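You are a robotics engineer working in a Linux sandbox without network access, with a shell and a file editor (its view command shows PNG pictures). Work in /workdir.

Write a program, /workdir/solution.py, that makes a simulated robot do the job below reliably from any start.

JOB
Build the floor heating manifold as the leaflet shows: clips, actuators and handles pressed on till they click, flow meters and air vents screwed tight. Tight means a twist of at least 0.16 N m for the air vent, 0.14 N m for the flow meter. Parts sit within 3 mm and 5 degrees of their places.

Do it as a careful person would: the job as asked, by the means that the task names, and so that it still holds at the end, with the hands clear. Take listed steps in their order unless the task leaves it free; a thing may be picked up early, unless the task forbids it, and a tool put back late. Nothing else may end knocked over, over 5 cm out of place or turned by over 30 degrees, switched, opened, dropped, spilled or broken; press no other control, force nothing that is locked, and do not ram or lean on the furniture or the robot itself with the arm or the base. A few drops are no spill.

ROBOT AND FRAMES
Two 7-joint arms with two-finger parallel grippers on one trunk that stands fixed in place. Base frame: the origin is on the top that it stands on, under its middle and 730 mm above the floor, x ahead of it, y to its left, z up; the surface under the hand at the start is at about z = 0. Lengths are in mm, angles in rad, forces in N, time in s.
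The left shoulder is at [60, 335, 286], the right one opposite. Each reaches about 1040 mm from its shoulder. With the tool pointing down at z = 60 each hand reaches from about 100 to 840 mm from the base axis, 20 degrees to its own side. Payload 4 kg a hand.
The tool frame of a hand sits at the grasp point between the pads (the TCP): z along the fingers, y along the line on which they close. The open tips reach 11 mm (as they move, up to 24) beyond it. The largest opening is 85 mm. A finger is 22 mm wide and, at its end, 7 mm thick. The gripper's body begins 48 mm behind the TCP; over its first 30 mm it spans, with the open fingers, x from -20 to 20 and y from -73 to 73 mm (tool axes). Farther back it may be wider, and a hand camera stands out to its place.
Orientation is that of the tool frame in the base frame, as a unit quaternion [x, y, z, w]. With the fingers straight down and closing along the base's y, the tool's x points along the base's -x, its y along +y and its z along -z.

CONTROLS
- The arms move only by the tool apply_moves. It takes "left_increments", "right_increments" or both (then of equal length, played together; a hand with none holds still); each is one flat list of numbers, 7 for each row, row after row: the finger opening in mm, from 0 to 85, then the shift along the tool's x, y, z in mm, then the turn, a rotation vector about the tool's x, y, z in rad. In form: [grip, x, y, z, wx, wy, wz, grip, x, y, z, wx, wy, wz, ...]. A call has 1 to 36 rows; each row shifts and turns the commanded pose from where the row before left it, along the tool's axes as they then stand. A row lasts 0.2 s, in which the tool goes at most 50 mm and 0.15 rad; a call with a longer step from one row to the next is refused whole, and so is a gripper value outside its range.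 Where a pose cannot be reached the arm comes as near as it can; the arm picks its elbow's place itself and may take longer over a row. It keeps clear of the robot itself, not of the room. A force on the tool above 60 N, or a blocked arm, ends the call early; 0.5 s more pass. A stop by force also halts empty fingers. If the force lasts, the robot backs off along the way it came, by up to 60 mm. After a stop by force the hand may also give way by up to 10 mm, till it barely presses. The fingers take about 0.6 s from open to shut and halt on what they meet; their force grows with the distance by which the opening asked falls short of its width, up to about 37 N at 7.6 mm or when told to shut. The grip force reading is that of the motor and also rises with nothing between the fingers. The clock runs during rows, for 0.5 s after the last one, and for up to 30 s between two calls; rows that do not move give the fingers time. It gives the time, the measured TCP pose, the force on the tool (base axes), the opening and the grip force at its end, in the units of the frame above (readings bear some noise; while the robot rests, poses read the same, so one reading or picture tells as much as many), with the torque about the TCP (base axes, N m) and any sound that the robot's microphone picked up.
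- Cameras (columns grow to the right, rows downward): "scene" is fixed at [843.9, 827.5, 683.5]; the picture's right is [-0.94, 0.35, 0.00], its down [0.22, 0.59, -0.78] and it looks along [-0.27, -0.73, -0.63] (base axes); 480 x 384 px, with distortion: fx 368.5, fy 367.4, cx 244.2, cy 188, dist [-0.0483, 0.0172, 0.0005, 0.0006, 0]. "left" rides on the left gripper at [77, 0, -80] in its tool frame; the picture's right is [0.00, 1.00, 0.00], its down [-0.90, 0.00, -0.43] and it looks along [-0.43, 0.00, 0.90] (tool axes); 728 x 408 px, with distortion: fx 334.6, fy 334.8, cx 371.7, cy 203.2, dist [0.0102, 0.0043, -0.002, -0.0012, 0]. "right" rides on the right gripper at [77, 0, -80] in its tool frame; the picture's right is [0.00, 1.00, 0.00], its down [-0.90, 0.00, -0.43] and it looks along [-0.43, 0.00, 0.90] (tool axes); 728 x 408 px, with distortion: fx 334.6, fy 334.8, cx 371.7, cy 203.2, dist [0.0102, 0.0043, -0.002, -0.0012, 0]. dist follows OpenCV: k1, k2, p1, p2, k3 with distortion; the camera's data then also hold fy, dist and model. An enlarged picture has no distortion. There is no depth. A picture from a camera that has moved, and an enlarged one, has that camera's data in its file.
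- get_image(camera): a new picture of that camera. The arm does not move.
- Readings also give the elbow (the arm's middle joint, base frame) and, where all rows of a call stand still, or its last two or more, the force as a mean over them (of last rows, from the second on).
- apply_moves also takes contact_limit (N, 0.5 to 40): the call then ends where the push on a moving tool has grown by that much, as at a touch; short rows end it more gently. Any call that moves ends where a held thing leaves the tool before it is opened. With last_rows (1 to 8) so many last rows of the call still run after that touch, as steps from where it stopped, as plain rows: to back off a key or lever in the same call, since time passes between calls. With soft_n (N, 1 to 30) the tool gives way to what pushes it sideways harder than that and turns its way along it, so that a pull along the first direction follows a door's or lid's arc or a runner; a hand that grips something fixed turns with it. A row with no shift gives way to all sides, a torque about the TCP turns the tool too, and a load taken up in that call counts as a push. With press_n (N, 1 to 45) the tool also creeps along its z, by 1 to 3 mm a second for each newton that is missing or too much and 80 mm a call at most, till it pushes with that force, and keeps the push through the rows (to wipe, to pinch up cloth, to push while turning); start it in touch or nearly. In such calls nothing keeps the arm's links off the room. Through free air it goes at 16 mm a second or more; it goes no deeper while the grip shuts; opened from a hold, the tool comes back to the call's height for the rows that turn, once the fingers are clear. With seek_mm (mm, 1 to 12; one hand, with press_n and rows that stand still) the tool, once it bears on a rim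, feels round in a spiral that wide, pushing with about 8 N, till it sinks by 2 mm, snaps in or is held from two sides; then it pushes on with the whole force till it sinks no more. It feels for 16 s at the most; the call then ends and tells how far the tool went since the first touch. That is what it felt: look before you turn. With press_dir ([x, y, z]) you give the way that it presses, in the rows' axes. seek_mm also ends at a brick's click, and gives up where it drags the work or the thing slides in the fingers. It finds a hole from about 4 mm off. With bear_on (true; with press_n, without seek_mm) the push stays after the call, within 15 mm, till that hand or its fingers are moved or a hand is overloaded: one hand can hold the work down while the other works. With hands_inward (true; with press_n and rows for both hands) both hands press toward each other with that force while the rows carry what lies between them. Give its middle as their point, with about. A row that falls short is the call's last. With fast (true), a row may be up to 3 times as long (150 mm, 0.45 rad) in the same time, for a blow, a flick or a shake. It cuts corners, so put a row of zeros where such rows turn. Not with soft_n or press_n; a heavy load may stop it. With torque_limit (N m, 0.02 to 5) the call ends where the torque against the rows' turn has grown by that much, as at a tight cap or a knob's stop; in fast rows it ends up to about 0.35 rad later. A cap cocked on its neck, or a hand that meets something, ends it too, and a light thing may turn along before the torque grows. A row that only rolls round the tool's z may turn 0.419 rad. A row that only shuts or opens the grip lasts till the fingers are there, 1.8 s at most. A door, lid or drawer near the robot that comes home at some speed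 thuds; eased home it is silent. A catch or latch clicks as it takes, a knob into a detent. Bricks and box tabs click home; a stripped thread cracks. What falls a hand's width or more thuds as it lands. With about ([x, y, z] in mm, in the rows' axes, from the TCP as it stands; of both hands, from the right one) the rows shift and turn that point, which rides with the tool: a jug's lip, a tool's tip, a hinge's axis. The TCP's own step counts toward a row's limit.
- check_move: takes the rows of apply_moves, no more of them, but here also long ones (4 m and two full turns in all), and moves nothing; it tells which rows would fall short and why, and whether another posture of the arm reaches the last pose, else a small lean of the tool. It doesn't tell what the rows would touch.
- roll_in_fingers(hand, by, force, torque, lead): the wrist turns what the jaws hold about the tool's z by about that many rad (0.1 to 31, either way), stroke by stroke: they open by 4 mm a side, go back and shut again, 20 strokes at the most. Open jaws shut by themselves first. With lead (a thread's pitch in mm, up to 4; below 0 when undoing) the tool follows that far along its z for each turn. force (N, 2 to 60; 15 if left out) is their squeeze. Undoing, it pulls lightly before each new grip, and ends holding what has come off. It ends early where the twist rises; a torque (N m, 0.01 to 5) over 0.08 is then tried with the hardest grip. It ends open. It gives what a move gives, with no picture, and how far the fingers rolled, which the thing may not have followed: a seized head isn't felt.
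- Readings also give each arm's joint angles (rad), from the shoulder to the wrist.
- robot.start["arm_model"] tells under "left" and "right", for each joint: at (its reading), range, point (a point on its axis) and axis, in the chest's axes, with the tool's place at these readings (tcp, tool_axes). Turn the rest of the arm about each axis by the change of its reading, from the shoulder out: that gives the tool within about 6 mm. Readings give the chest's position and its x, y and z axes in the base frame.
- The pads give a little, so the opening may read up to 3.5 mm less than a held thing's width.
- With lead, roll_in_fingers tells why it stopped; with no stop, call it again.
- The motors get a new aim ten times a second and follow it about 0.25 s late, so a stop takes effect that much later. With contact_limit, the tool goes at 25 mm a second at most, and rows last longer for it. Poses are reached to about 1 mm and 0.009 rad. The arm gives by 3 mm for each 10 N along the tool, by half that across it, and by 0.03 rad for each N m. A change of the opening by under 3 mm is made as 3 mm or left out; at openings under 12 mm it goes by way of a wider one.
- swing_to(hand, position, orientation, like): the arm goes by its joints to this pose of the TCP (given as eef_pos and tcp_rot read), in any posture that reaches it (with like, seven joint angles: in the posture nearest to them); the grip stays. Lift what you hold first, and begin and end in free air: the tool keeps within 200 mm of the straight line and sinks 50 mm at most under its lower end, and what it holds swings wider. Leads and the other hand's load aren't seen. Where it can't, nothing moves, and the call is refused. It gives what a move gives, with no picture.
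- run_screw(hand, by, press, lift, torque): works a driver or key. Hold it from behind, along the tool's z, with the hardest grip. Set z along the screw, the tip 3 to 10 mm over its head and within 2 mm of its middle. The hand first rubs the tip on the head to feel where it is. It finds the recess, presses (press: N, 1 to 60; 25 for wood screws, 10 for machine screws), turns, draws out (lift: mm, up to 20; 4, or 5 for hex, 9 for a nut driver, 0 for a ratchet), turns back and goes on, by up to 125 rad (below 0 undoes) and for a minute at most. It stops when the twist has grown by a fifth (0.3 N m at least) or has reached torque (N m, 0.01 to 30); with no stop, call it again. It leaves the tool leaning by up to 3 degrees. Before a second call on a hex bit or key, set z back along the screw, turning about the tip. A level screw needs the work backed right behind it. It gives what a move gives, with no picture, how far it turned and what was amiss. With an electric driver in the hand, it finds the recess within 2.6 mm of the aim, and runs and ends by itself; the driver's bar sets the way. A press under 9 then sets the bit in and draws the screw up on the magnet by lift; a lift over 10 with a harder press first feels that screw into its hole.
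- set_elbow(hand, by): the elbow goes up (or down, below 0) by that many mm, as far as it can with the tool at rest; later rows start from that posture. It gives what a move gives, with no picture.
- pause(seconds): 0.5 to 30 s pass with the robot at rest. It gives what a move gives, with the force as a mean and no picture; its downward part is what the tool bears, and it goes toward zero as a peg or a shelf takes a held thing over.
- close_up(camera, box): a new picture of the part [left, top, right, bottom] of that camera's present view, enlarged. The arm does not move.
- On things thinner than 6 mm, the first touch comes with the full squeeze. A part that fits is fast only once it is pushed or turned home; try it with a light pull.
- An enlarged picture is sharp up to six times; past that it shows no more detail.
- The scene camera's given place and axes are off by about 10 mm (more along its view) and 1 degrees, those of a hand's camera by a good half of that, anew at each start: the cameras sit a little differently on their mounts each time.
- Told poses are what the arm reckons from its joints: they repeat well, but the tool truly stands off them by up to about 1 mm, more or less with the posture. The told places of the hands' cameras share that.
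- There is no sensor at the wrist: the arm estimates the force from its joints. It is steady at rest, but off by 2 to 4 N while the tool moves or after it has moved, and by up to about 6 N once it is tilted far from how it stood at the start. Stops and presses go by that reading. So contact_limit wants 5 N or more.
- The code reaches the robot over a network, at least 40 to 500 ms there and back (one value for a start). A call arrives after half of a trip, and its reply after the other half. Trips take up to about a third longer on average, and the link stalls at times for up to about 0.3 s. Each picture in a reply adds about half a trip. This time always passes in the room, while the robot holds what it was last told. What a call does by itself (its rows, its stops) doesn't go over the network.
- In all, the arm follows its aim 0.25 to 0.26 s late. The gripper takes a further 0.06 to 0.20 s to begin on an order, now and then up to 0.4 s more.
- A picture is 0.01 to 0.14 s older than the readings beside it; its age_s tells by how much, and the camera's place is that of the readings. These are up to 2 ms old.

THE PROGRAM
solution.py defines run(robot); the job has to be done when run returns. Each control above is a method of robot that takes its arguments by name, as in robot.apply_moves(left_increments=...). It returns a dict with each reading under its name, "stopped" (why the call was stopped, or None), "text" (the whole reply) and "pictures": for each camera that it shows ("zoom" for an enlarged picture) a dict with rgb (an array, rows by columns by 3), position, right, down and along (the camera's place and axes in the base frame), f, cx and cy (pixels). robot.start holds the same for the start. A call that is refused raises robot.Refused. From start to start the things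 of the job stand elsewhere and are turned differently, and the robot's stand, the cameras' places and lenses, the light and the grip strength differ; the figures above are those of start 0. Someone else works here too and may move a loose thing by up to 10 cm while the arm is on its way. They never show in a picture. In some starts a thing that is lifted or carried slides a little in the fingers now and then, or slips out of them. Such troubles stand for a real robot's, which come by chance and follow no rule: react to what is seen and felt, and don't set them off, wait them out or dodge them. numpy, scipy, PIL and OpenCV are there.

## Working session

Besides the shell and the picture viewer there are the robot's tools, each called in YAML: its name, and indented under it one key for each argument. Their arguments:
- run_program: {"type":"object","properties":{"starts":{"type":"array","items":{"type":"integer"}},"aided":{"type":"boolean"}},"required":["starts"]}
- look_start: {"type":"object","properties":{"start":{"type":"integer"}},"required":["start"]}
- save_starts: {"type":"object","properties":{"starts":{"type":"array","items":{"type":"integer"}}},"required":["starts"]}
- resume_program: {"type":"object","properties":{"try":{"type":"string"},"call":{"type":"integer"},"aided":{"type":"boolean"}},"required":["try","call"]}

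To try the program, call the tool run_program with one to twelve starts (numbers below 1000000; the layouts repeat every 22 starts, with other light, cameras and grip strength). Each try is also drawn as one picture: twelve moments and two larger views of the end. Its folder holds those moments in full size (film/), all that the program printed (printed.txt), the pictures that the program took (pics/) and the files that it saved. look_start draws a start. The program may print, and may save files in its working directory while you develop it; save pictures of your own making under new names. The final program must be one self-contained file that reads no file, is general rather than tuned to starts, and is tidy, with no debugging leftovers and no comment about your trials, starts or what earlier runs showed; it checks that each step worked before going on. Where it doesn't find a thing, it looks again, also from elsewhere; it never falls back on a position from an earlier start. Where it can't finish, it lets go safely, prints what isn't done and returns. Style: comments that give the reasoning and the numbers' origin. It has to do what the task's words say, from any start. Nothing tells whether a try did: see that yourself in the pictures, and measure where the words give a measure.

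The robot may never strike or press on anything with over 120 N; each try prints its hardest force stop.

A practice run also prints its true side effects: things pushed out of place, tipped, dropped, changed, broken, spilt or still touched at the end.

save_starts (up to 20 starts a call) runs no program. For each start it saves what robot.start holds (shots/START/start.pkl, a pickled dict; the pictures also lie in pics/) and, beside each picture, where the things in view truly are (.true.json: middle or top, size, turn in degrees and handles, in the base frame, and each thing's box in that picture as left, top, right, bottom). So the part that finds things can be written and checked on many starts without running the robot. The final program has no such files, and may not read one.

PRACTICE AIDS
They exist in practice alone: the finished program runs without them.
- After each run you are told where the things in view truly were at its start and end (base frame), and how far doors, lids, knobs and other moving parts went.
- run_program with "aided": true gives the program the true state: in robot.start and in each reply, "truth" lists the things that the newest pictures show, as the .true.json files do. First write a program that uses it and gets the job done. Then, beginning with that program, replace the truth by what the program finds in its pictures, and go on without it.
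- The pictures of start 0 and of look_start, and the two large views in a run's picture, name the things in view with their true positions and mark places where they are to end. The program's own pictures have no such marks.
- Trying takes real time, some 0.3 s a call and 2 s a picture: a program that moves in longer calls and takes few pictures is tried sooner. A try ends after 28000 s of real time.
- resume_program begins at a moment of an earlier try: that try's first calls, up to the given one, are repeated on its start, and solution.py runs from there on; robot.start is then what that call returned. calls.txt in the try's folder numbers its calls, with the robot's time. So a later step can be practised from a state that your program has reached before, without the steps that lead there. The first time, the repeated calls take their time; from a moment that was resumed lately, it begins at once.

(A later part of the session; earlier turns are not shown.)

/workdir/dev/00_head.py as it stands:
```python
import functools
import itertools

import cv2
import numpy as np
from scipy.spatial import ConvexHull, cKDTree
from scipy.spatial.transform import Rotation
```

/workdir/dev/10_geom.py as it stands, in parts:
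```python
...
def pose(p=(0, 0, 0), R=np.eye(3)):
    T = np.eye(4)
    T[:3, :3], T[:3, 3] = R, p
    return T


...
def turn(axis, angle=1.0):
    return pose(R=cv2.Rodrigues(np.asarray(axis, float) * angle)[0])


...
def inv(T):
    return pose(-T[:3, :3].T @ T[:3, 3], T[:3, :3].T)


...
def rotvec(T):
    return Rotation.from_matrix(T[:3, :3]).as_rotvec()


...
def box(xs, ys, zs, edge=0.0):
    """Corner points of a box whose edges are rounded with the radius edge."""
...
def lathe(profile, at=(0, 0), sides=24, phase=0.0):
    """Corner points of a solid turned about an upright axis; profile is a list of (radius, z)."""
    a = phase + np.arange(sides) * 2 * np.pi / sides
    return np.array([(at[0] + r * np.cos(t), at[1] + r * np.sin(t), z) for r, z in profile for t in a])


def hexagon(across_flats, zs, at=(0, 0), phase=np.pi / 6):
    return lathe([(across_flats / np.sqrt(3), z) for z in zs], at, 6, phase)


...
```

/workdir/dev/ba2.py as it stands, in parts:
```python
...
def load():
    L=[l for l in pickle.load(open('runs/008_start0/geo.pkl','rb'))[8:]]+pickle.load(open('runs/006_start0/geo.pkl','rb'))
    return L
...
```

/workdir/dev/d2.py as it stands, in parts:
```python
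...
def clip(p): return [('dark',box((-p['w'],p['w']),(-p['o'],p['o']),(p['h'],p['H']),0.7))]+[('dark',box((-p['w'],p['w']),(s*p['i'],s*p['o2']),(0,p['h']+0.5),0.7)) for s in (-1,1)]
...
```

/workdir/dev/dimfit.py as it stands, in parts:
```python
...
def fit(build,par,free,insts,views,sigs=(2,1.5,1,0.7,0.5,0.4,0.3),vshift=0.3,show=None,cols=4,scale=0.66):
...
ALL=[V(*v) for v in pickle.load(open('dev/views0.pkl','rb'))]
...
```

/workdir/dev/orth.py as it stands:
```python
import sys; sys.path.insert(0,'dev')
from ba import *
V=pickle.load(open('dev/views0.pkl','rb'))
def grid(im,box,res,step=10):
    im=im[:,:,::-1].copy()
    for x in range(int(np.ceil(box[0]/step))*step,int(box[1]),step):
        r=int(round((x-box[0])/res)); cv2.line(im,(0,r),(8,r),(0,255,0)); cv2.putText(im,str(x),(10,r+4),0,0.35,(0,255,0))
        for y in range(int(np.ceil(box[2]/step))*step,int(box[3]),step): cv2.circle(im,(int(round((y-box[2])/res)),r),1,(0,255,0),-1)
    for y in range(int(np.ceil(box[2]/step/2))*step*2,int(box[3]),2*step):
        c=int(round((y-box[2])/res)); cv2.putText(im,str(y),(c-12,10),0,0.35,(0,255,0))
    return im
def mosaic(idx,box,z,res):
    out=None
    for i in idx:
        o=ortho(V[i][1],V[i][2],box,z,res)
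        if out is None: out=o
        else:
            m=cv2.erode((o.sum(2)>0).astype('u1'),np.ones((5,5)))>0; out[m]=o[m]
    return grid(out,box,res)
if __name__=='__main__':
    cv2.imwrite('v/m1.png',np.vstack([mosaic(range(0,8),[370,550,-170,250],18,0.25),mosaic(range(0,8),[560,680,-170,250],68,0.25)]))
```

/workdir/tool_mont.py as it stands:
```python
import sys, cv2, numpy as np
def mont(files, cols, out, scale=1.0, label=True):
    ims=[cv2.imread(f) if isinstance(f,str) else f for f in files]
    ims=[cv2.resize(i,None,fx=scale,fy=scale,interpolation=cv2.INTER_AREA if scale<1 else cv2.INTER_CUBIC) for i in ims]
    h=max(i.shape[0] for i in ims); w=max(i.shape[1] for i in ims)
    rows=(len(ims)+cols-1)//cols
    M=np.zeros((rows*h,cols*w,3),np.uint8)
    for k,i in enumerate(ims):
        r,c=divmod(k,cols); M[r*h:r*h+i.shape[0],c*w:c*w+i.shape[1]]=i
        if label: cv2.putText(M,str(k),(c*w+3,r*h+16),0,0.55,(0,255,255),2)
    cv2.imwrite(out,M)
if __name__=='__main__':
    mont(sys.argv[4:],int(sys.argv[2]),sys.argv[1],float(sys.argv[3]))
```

View /workdir/v/m1.png

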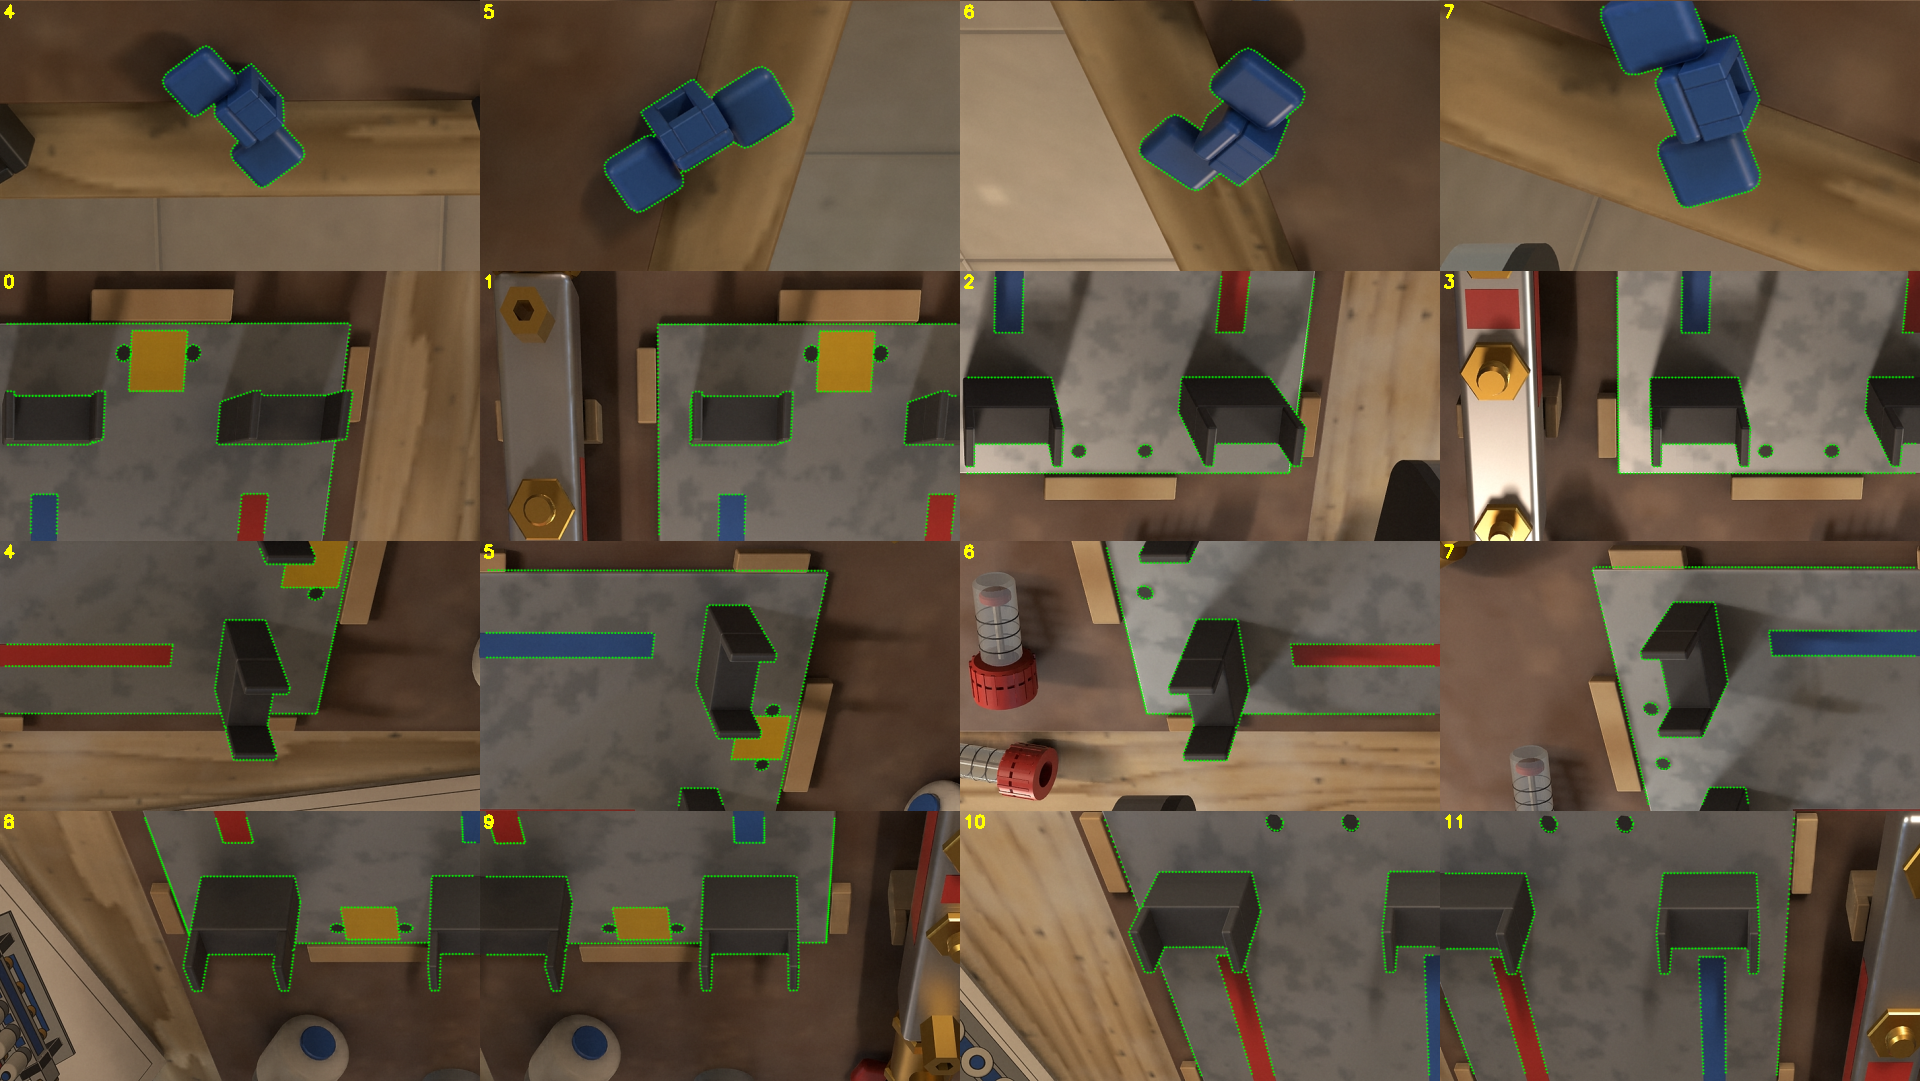

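```bash
cd /workdir; cat > dev/d4.py <<'E'
exec(open('dev/dimfit.py').read())
def along_u(pts): return pts[:,[2,0,1]]
def bar(p,c):
    s=[('steel',box((p['u0'],p['u1']),(-15,15),(-p['th'],0),3))]
    s+=[(c,box((u-p['sq'],u+p['sq']),(-10,10),(0,0.1))) for u in (-50,0,50)]
    for u in (-75,-25,25,75):
        s+=[('brass',hexagon(p['af'],(0,p['hh']),(u,0)))]
        if c=='red': s+=[('stud',lathe([(p['rs'],p['hh']),(p['rs'],p['hs']-0.8),(p['rs']-0.8,p['hs'])],(u,0)))]
        else: s+=[('blue',lathe([(p['rb'],p['hh']),(p['rb'],p['hb1']),(p['rb2'],p['hb'])],(u,0)))]
    s+=[('brass',hexagon(p['afv'],(0,p['hhv']),(p['uv'],0))),('stud',lathe([(p['rv'],p['hhv']),(p['rv'],p['hv']-.8),(p['rv']-.8,p['hv'])],(p['uv'],0)))]
    s+=[('brass',hexagon(p['aft'],(0,p['ht']),(p['ut'],0))),('hole',hexagon(p['afh'],(p['ht'],p['ht']+.05),(p['ut'],0)))]
    s+=[('stud',box((p['us']-p['sp'],p['us']+p['sp']),(-p['sp'],p['sp']),(p['hc'],p['hsp'])))]
    s+=[('brass',lathe([(p['rc'],-5),(p['rc'],p['hc'])],(p['us'],0)))]
    s+=[('brass',along_u(lathe([(p['rvb'],p['ue']+1),(p['rvb'],p['u0'])],(0,-15))))]
    s+=[('brass',along_u(hexagon(p['afb'],(p['ue'],p['ue']+7),(0,-15)))),('brass',along_u(hexagon(p['afb'],(p['u0']-8,p['u0']-1),(0,-15))))]
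    return s
par=dict(u0=-157,u1=157,th=30,sq=8,af=23,hh=3,rs=6,hs=11,rb=11,rb2=9.5,hb1=11,hb=14,afv=21,hhv=3,uv=145,rv=5,hv=11,aft=14,ht=18,ut=-142,afh=7,us=-190,sp=4,hc=4,hsp=14,rc=7,rvb=13,ue=-212,afb=28)
vs=[v for v in ALL[:40] if v.name in('valve','mid','end')]
for c,x,o in (('red',582,'a1'),('blue',648,'a2')):
    T=pose([x,68.2,67.5])@turn(Z,np.pi/2)
    free=[k for k in par if k not in (('rb','rb2','hb1','hb','th') if c=='red' else ('rs','hs','th'))]
    par,_=fit(lambda p:bar(p,c),par,free,[T],[(0,v) for v in vs],sigs=(2,1.5,1.5,1,.7,.5,.4,.3),show=f'v/{o}.png',cols=3,scale=0.9)
cv2.imwrite('v/m1.png',np.vstack([cv2.imread('v/a1.png')[:367],cv2.imread('v/a2.png')[367:]]))
E
python3 dev/d4.py
```

```text
{'u0': -159.95, 'u1': 159.01, 'sq': 8.02, 'af': 22.65, 'hh': 4.43, 'rs': 5.87, 'hs': 12.07, 'afv': 19.91, 'hhv': 4.22, 'uv': 145.42, 'rv': 4.81, 'hv': 14.74, 'aft': 14.69, 'ht': 20.34, 'ut': -143.34, 'afh': 6.26, 'us': -190.29, 'sp': 3.83, 'hc': 3.58, 'hsp': 15.64, 'rc': 4.6, 'rvb': 14.53, 'ue': -216.36, 'afb': 27.05} med 0.116 vs 0.21
  at [582.51  68.    64.98] mid [582.52  39.33  59.87] z [-0. -0.  1.] x [-0.  1.  0.]
{'u0': -159.73, 'u1': 160.52, 'sq': 8.0, 'af': 22.74, 'hh': 3.52, 'rb': 10.58, 'rb2': 9.04, 'hb1': 10.77, 'hb': 13.74, 'afv': 19.98, 'hhv': 4.01, 'uv': 145.1, 'rv': 4.86, 'hv': 14.55, 'aft': 14.73, 'ht': 19.94, 'ut': -143.1, 'afh': 6.27, 'us': -193.2, 'sp': 3.9, 'hc': 2.36, 'hsp': 14.74, 'rc': 8.41, 'rvb': 14.5, 'ue': -216.92, 'afb': 22.8} med 0.093 vs 0.17
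  at [648.62  68.02  66.02] mid [648.65  39.81  61.02] z [-0. -0.  1.] x [-0.  1.  0.]
```

View /workdir/v/m1.png

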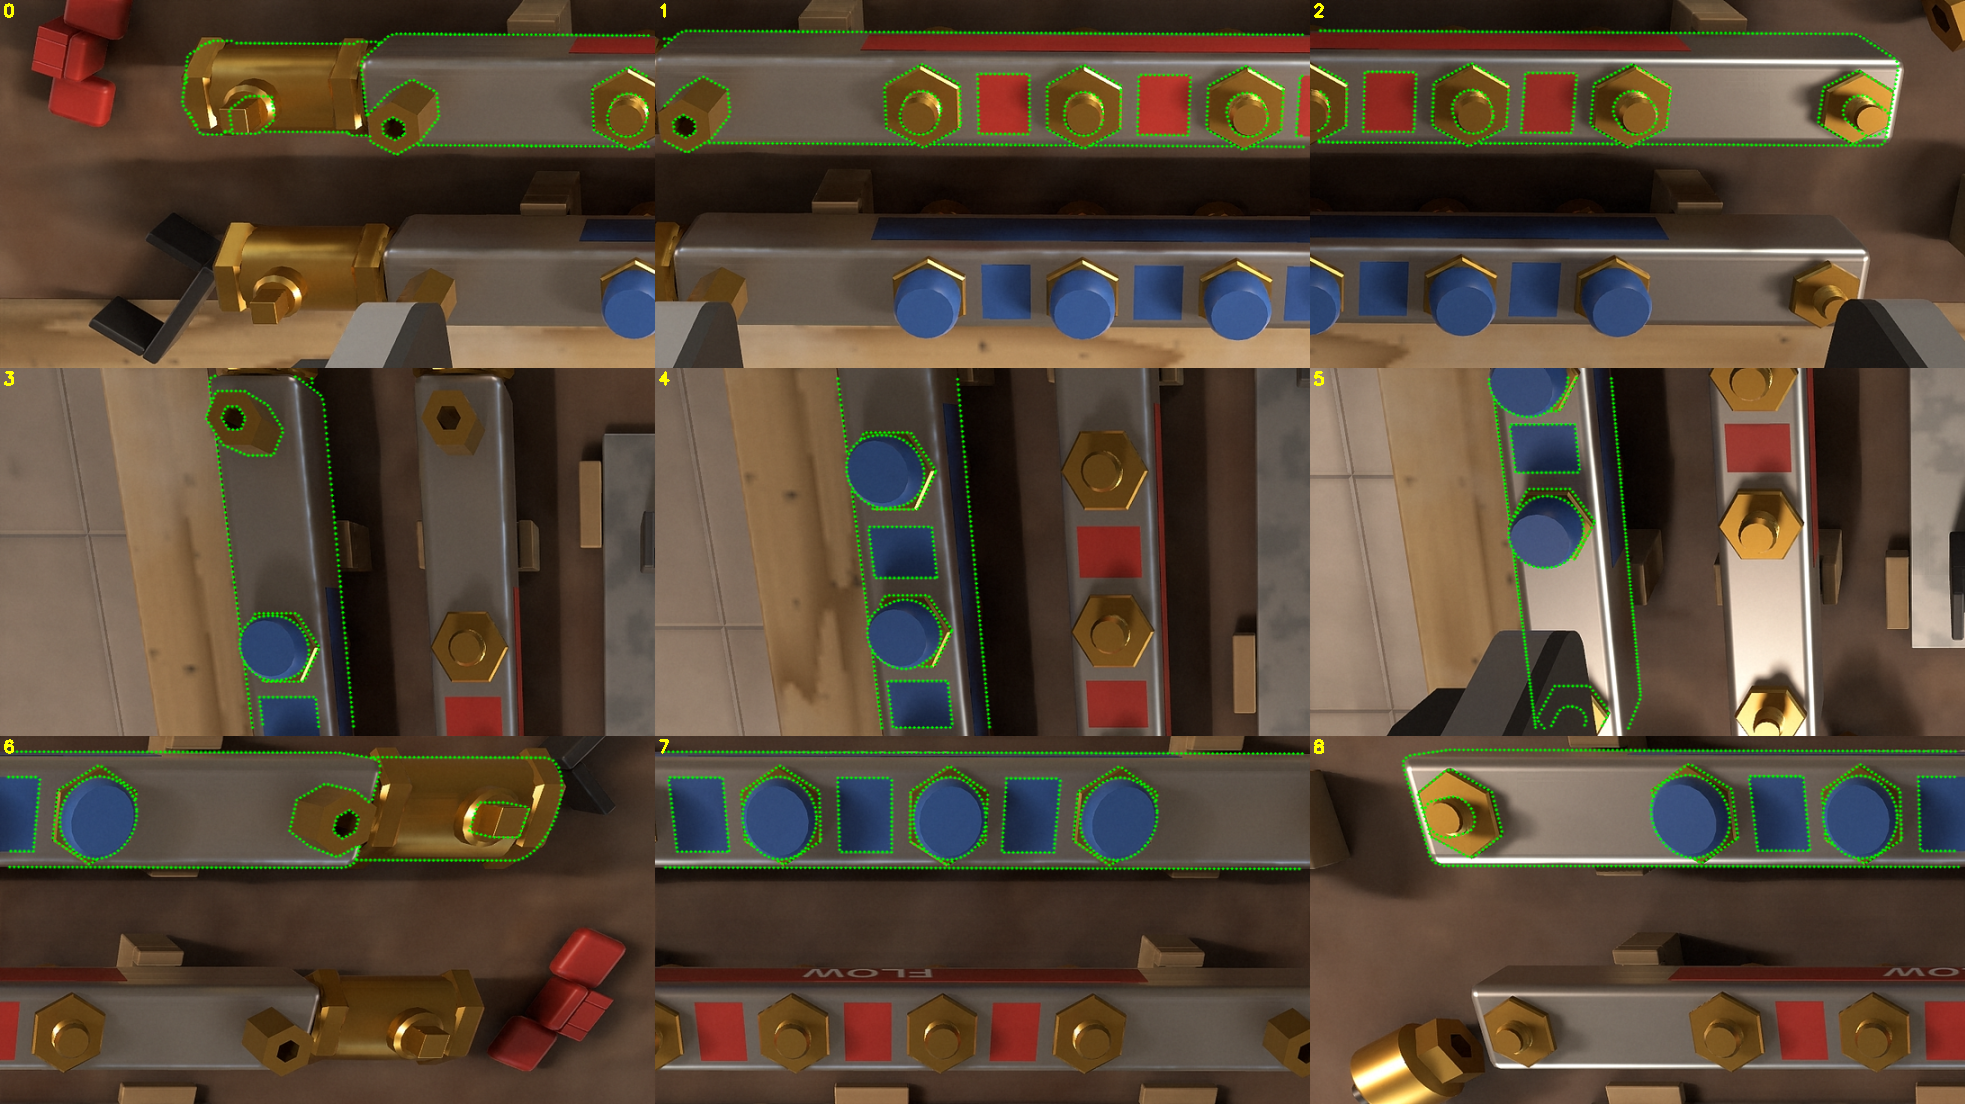

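```bash
cd /workdir; python3 - <<'E'
s=open('dev/d4.py').read()
s=s.replace("par=dict(u0=-157,u1=157,th=30,sq=8,af=23,hh=3,rs=6,hs=11,rb=11,rb2=9.5,hb1=11,hb=14,afv=21,hhv=3,uv=145,rv=5,hv=11,aft=14,ht=18,ut=-142,afh=7,us=-190,sp=4,hc=4,hsp=14,rc=7,rvb=13,ue=-212,afb=28)","par=dict(u0=-160,u1=160,th=30,sq=8,af=22.6,hh=4,rs=5.9,hs=12,rb=10.5,rb2=9,hb1=11,hb=14,afv=20,hhv=4,uv=145,rv=4.9,hv=14,aft=14.7,ht=20,ut=-143,afh=6.3,us=-193,sp=4,hc=5,hsp=15,rc=7,rvb=13,ue=-217,afb=26)")
s=s.replace("67.5","66").replace("[x,68.2","[x+.5,68").replace("sigs=(2,1.5,1.5,1,.7,.5,.4,.3)","sigs=(1,1,.7,.5,.4,.3)")
open('dev/d4.py','w').write(s)
E
python3 dev/d4.py
python3 - <<'E'
import sys; sys.path.insert(0,'dev')
from orth import *
a=mosaic([i for i,v in enumerate(V) if v[0]=='full'][:1],[100,760,-520,620],15,0.7)
idx=[i for i,v in enumerate(V) if v[0]=='full']; print(idx)
b=mosaic([idx[5]],[100,760,-620,20],15,0.7)
cv2.imwrite('v/m1.png',np.hstack([b[:,:700],a[:,400:]]))
E
```

```text
{'u0': -159.98, 'u1': 160.84, 'sq': 8.02, 'af': 22.67, 'hh': 4.36, 'rs': 5.86, 'hs': 12.08, 'afv': 19.99, 'hhv': 4.1, 'uv': 145.4, 'rv': 4.78, 'hv': 14.76, 'aft': 14.69, 'ht': 20.35, 'ut': -143.35, 'afh': 6.26, 'us': -193.52, 'sp': 3.91, 'hc': 6.19, 'hsp': 15.19, 'rc': 7.71, 'rvb': 12.77, 'ue': -216.84, 'afb': 26.76} med 0.113 vs 0.22
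  at [582.56  68.    65.01] mid [582.58  40.02  59.96] z [-0. -0.  1.] x [-0.  1.  0.]
{'u0': -159.7, 'u1': 160.42, 'sq': 7.99, 'af': 23.13, 'hh': 3.48, 'rb': 10.58, 'rb2': 9.01, 'hb1': 10.69, 'hb': 13.7, 'afv': 20.11, 'hhv': 3.84, 'uv': 145.09, 'rv': 4.85, 'hv': 14.46, 'aft': 14.73, 'ht': 19.91, 'ut': -143.08, 'afh': 6.27, 'us': -193.13, 'sp': 3.86, 'hc': 5.84, 'hsp': 14.8, 'rc': 7.45, 'rvb': 14.49, 'ue': -216.75, 'afb': 26.1} med 0.086 vs 0.2
  at [648.6   68.03  66.19] mid [648.63  39.89  61.13] z [-0. -0.  1.] x [-0.  1.  0.]
[0, 8, 16, 24, 32, 40, 49, 58, 67, 76, 81, 86, 91, 96, 103, 110, 117, 124, 130]
```

View /workdir/v/m1.png

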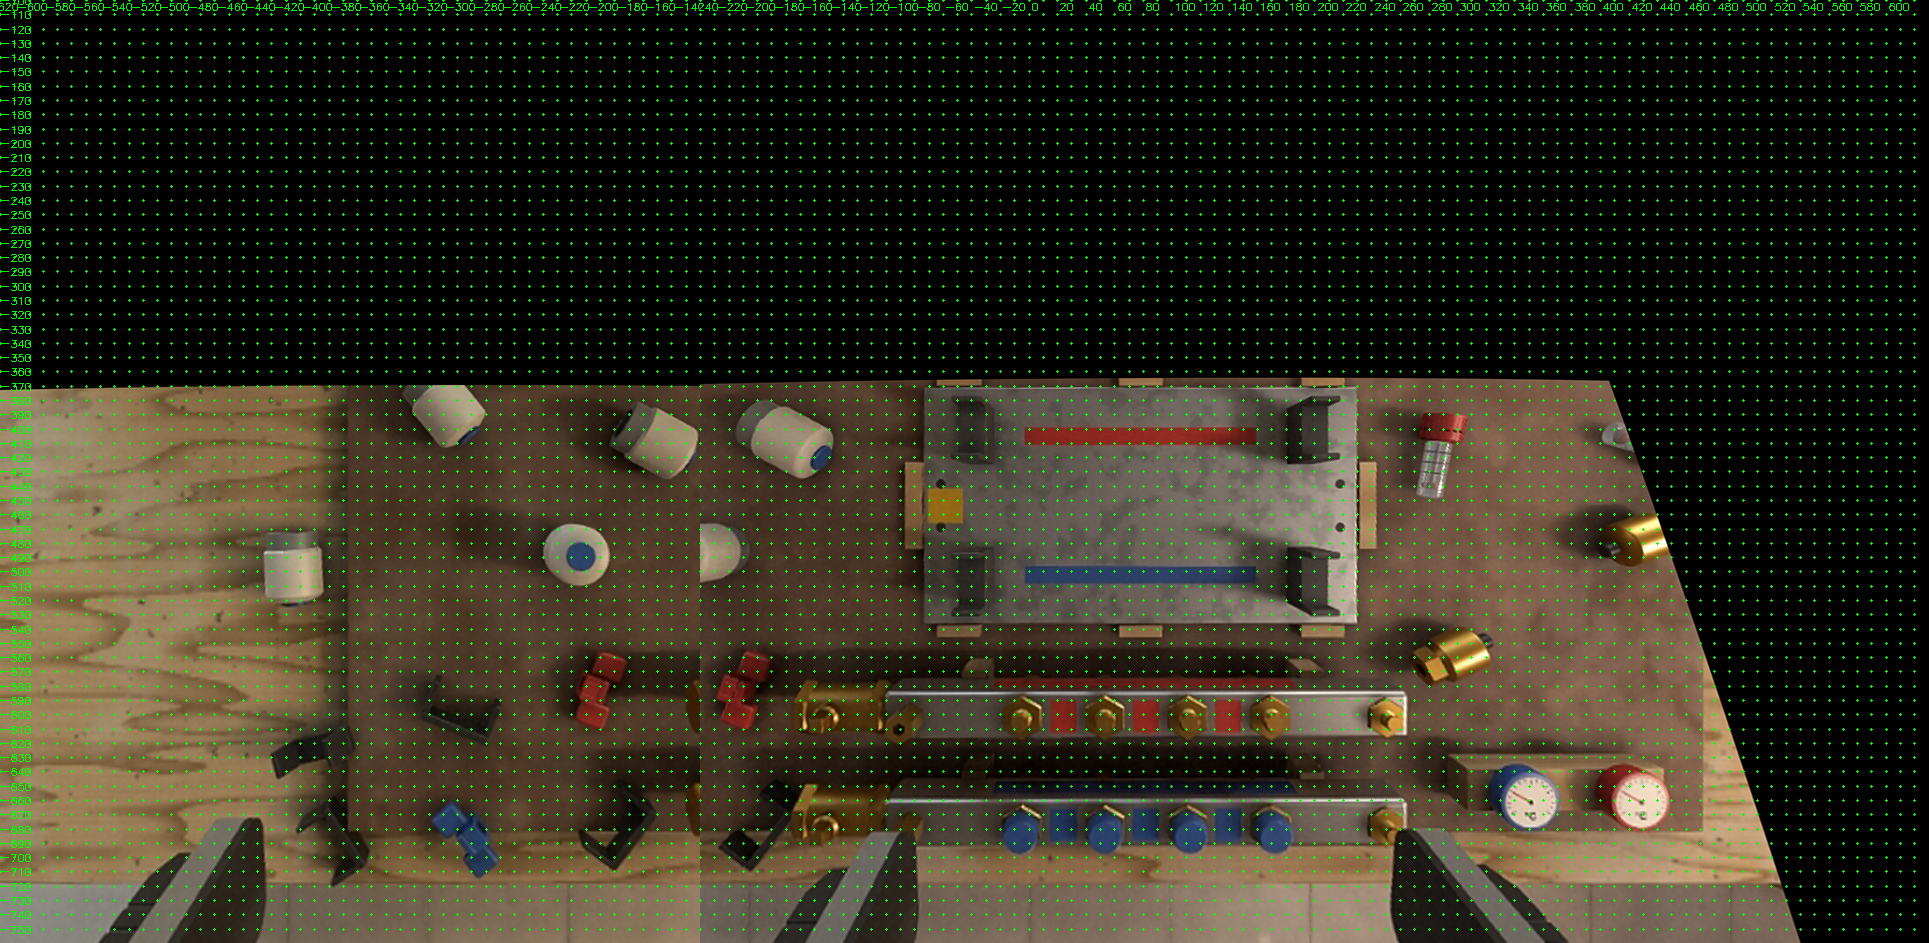

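```bash
cd /workdir; cat > dev/c1.py <<'E'
import pickle
exec(open('dev/00_head.py').read()); exec(open('dev/10_geom.py').read())
np.set_printoptions(precision=3,suppress=True,linewidth=170)
for s in range(0,10,2):
    log=pickle.load(open(f'runs/009_start{s}/survey.pkl','rb'))['log']
    for side in ('left','right'):
        L=[l for l in log if l[1]==side]; out=[]
        M=[]
        for l in L:
            p=l[4]; M.append(inv(pose(l[2],l[3]))@pose(p['position'],np.array([p['right'],p['down'],p['along']]).T))
        M=np.mean(M,0)
        for k,l in enumerate(L):
            p=l[4]
            if 'dist' in p: full=p; continue
            z=p['f']/full['f']; x0=full['cx']-p['cx']/z; y0=full['cy']-p['cy']/z
            a=full['rgb'][int(y0+.5):int(y0+408/z),int(x0+.5):int(x0+728/z)].reshape(-1,3).mean(0); b=p['rgb'].reshape(-1,3).mean(0)
            out.append(b/a)
        print(s,side,M[:3,3],M[:3,2],M[:3,0],round(full['f']),*out[:4])
E
python3 dev/c1.py
```

```text
0 left [ 76.71   -0.099 -80.539] [-0.43   0.001  0.903] [ 0.     1.    -0.001] 335 [0.992 0.992 0.991] [0.961 0.96  0.96 ] [0.928 0.925 0.92 ] [1.085 1.086 1.088]
0 right [ 76.048   0.478 -80.077] [-0.429 -0.001  0.903] [-0.001  1.     0.001] 335 [0.88  0.876 0.869] [1.062 1.067 1.074] [0.927 0.926 0.924] [1.001 1.    1.001]
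2 left [ 76.71    0.127 -80.405] [-0.43   0.001  0.903] [ 0.001  1.    -0.   ] 335 [0.943 0.943 0.941] [1.03  1.03  1.029] [0.991 0.992 0.991] [0.923 0.923 0.923]
2 right [ 76.749   0.556 -79.768] [-0.43   0.     0.903] [0.001 1.    0.   ] 335 [1.027 1.027 1.026] [0.899 0.9   0.902] [0.976 0.975 0.973] [0.961 0.96  0.963]
4 left [ 77.023   0.079 -80.559] [-0.429  0.001  0.904] [ 0.001  1.    -0.   ] 335 [1.011 1.011 1.01 ] [0.866 0.863 0.86 ] [0.975 0.974 0.972] [0.941 0.941 0.94 ]
4 right [ 77.462  -0.125 -79.799] [-0.43  -0.001  0.903] [0.001 1.    0.001] 335 [0.951 0.951 0.949] [0.922 0.925 0.929] [0.918 0.915 0.912] [0.88  0.879 0.88 ]
6 left [ 76.747  -0.254 -80.558] [-0.43   0.     0.903] [ 0.  1. -0.] 335 [0.796 0.793 0.789]
6 right [ 76.889  -0.365 -79.709] [-0.431 -0.     0.903] [0. 1. 0.] 335 [0.914 0.913 0.912] [1.039 1.039 1.04 ] [1.041 1.041 1.04 ] [0.986 0.985 0.985]
8 left [ 76.626  -0.047 -80.569] [-0.43  -0.     0.903] [-0.  1.  0.] 335 [1.033 1.034 1.035] [0.974 0.974 0.974] [0.9   0.897 0.894] [1.004 1.005 1.009]
8 right [ 76.455   0.501 -80.008] [-0.43   0.     0.903] [ 0.  1. -0.] 335 [0.862 0.861 0.861] [0.902 0.898 0.894] [0.919 0.916 0.912] [0.846 0.841 0.835]
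```

```bash
cd /workdir; cat > dev/c1.py <<'E'
import pickle
exec(open('dev/00_head.py').read()); exec(open('dev/10_geom.py').read())
np.set_printoptions(precision=2,suppress=True,linewidth=170)
for s in (0,2):
    log=pickle.load(open(f'runs/009_start{s}/survey.pkl','rb'))['log']
    for l in log:
        p=l[4]
        if 'dist' not in p: continue
        M=inv(pose(l[2],l[3]))@pose(p['position'],np.array([p['right'],p['down'],p['along']]).T)
        print(s,l[1],l[2],M[:3,3],'base diff',p['position']-l[2]-l[3]@[77,0,-80],np.degrees(rotvec(inv(pose(R=np.array([[0,1,0],[-.9032,0,-.4292],[-.4292,0,.9032]]).T))@M)))
E
python3 dev/c1.py
```

```text
0 left [485.9  68.  298.9] [ 76.63   0.25 -80.55] base diff [0.41 0.25 0.52] [0.02 0.06 0.1 ]
0 left [493.8  64.7 300.4] [ 77.11  -0.52 -80.61] base diff [ 0.52 -0.01  0.62] [-0.21  0.11  0.  ]
0 left [496.7  68.4 280. ] [ 77.14  -0.23 -80.57] base diff [0.1  0.23 0.58] [-0.05 -0.08 -0.05]
0 left [473.7 412.5 366.1] [ 76.67  -0.27 -80.53] base diff [0.27 0.45 0.43] [-0.05  0.06 -0.01]
0 left [474.1 263.1 339.6] [ 76.71  -0.05 -80.54] base diff [0.05 0.19 0.58] [-0.12  0.11 -0.05]
0 left [338.9 397.4 340.3] [ 76.21   0.55 -80.47] base diff [0.69 0.55 0.6 ] [0.05 0.08 0.02]
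0 right [486.1  67.9 299.5] [ 76.26  -1.16 -79.79] base diff [ 0.71 -1.16 -0.28] [-0.04  0.07 -0.02]
0 right [494.   71.6 300.3] [ 75.86   0.72 -79.81] base diff [ 0.72 -1.09 -0.38] [-0.03 -0.06 -0.01]
0 right [496.5  67.8 280. ] [ 77.58   1.19 -80.  ] base diff [ 0.57 -1.19  0.04] [-0.1  -0.02 -0.01]
0 right [ 474.  -277.   366.7] [ 75.71   1.13 -80.34] base diff [ 1.12 -1.34  0.  ] [ 0.04 -0.19  0.01]
0 right [ 474.  -127.3  339.4] [ 76.14   1.2  -79.76] base diff [ 1.2  -0.89 -0.08] [-0.09 -0.14 -0.02]
0 right [ 339.3 -262.1  340.1] [ 75.88  -1.15 -80.  ] base diff [ 1.09 -1.16  0.2 ] [0.09 0.13 0.11]
2 left [485.4  67.6 298.9] [ 76.95   0.47 -80.46] base diff [0.09 0.47 0.46] [ 0.01 -0.05 -0.13]
2 left [494.2  64.6 300.3] [ 76.9    0.08 -80.54] base diff [-0.08  0.19  0.52] [-0.04  0.16 -0.08]
2 left [496.8  68.2 279.8] [ 76.84  -0.34 -80.5 ] base diff [-0.2   0.34  0.48] [-0.11  0.03 -0.1 ]
2 left [473.9 412.9 366.9] [ 76.58   0.05 -80.36] base diff [-0.05  0.49  0.24] [-0.12  0.08 -0.03]
2 left [474.3 263.3 339.7] [ 76.37   0.32 -80.38] base diff [-0.32  0.56  0.49] [-0.05  0.07 -0.06]
2 left [339.2 398.1 340. ] [ 76.88   0.33 -80.3 ] base diff [0.06 0.34 0.32] [-0.01  0.03 -0.05]
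2 right [486.2  67.9 299. ] [ 75.88   0.2  -80.01] base diff [ 1.11  0.2  -0.08] [ 0.05  0.08 -0.08]
2 right [494.3  71.7 300. ] [ 76.72   0.95 -80.25] base diff [ 0.95 -0.32  0.21] [-0.   -0.11 -0.15]
2 right [496.9  68.  279.5] [ 77.97  -0.23 -79.96] base diff [0.97 0.23 0.04] [-0.08  0.08 -0.  ]
2 right [ 474.3 -277.   366.5] [ 76.93   0.87 -79.57] base diff [ 0.87  0.04 -0.43] [-0.1  -0.02 -0.03]
2 right [ 473.8 -127.4  339.9] [ 77.16   0.8  -79.74] base diff [ 0.8   0.11 -0.28] [-0.16  0.02 -0.15]
2 right [ 338.8 -261.4  339.8] [ 75.96   0.12 -79.61] base diff [ 1.09  0.12 -0.2 ] [ 0.05 -0.01 -0.09]
```

```bash
cd /workdir
cat > dev/c2.py <<'E'
import pickle,sys; sys.path.insert(0,'.')
exec(open('dev/00_head.py').read()); exec(open('dev/10_geom.py').read())
from tool_mont import mont
np.set_printoptions(precision=2,suppress=True,linewidth=170)
ims=[]
for s,side in ((9,'right'),(0,'right'),(7,'right'),(3,'left')):
    log=pickle.load(open(f'runs/009_start{s}/survey.pkl','rb'))['log']
    p=[l for l in log if l[0]=='area' and l[1]==side][0][4]
    im=p['rgb'][:330,130:630]; L=np.log(cv2.GaussianBlur(im.astype('f4'),(0,0),1)+4)
    a=L[...,0]-L[...,1]; b=L[...,2]-L[...,1]; y=L.mean(2)
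    m=(slice(60,220),slice(120,330) if side=='right' else slice(60,250)); a0,b0,y0=[np.median(c[m]) for c in (a,b,y)]; print(a0,b0,y0)
    ims+=[im[:,:,::-1].copy()]+[cv2.applyColorMap(np.clip(128+c*k,0,255).astype('u1'),cv2.COLORMAP_TURBO) for c,k in ((a-a0,256),(b-b0,256),(y-y0,100))]
mont(ims,4,'v/m1.png',0.98)
E
python3 dev/c2.py
```

```text
0.14577222 -0.10685384 4.1814346
0.29133415 -0.3264736 4.111057
0.26602125 -0.23642838 4.271451
0.21715808 -0.117001295 4.5932603
```

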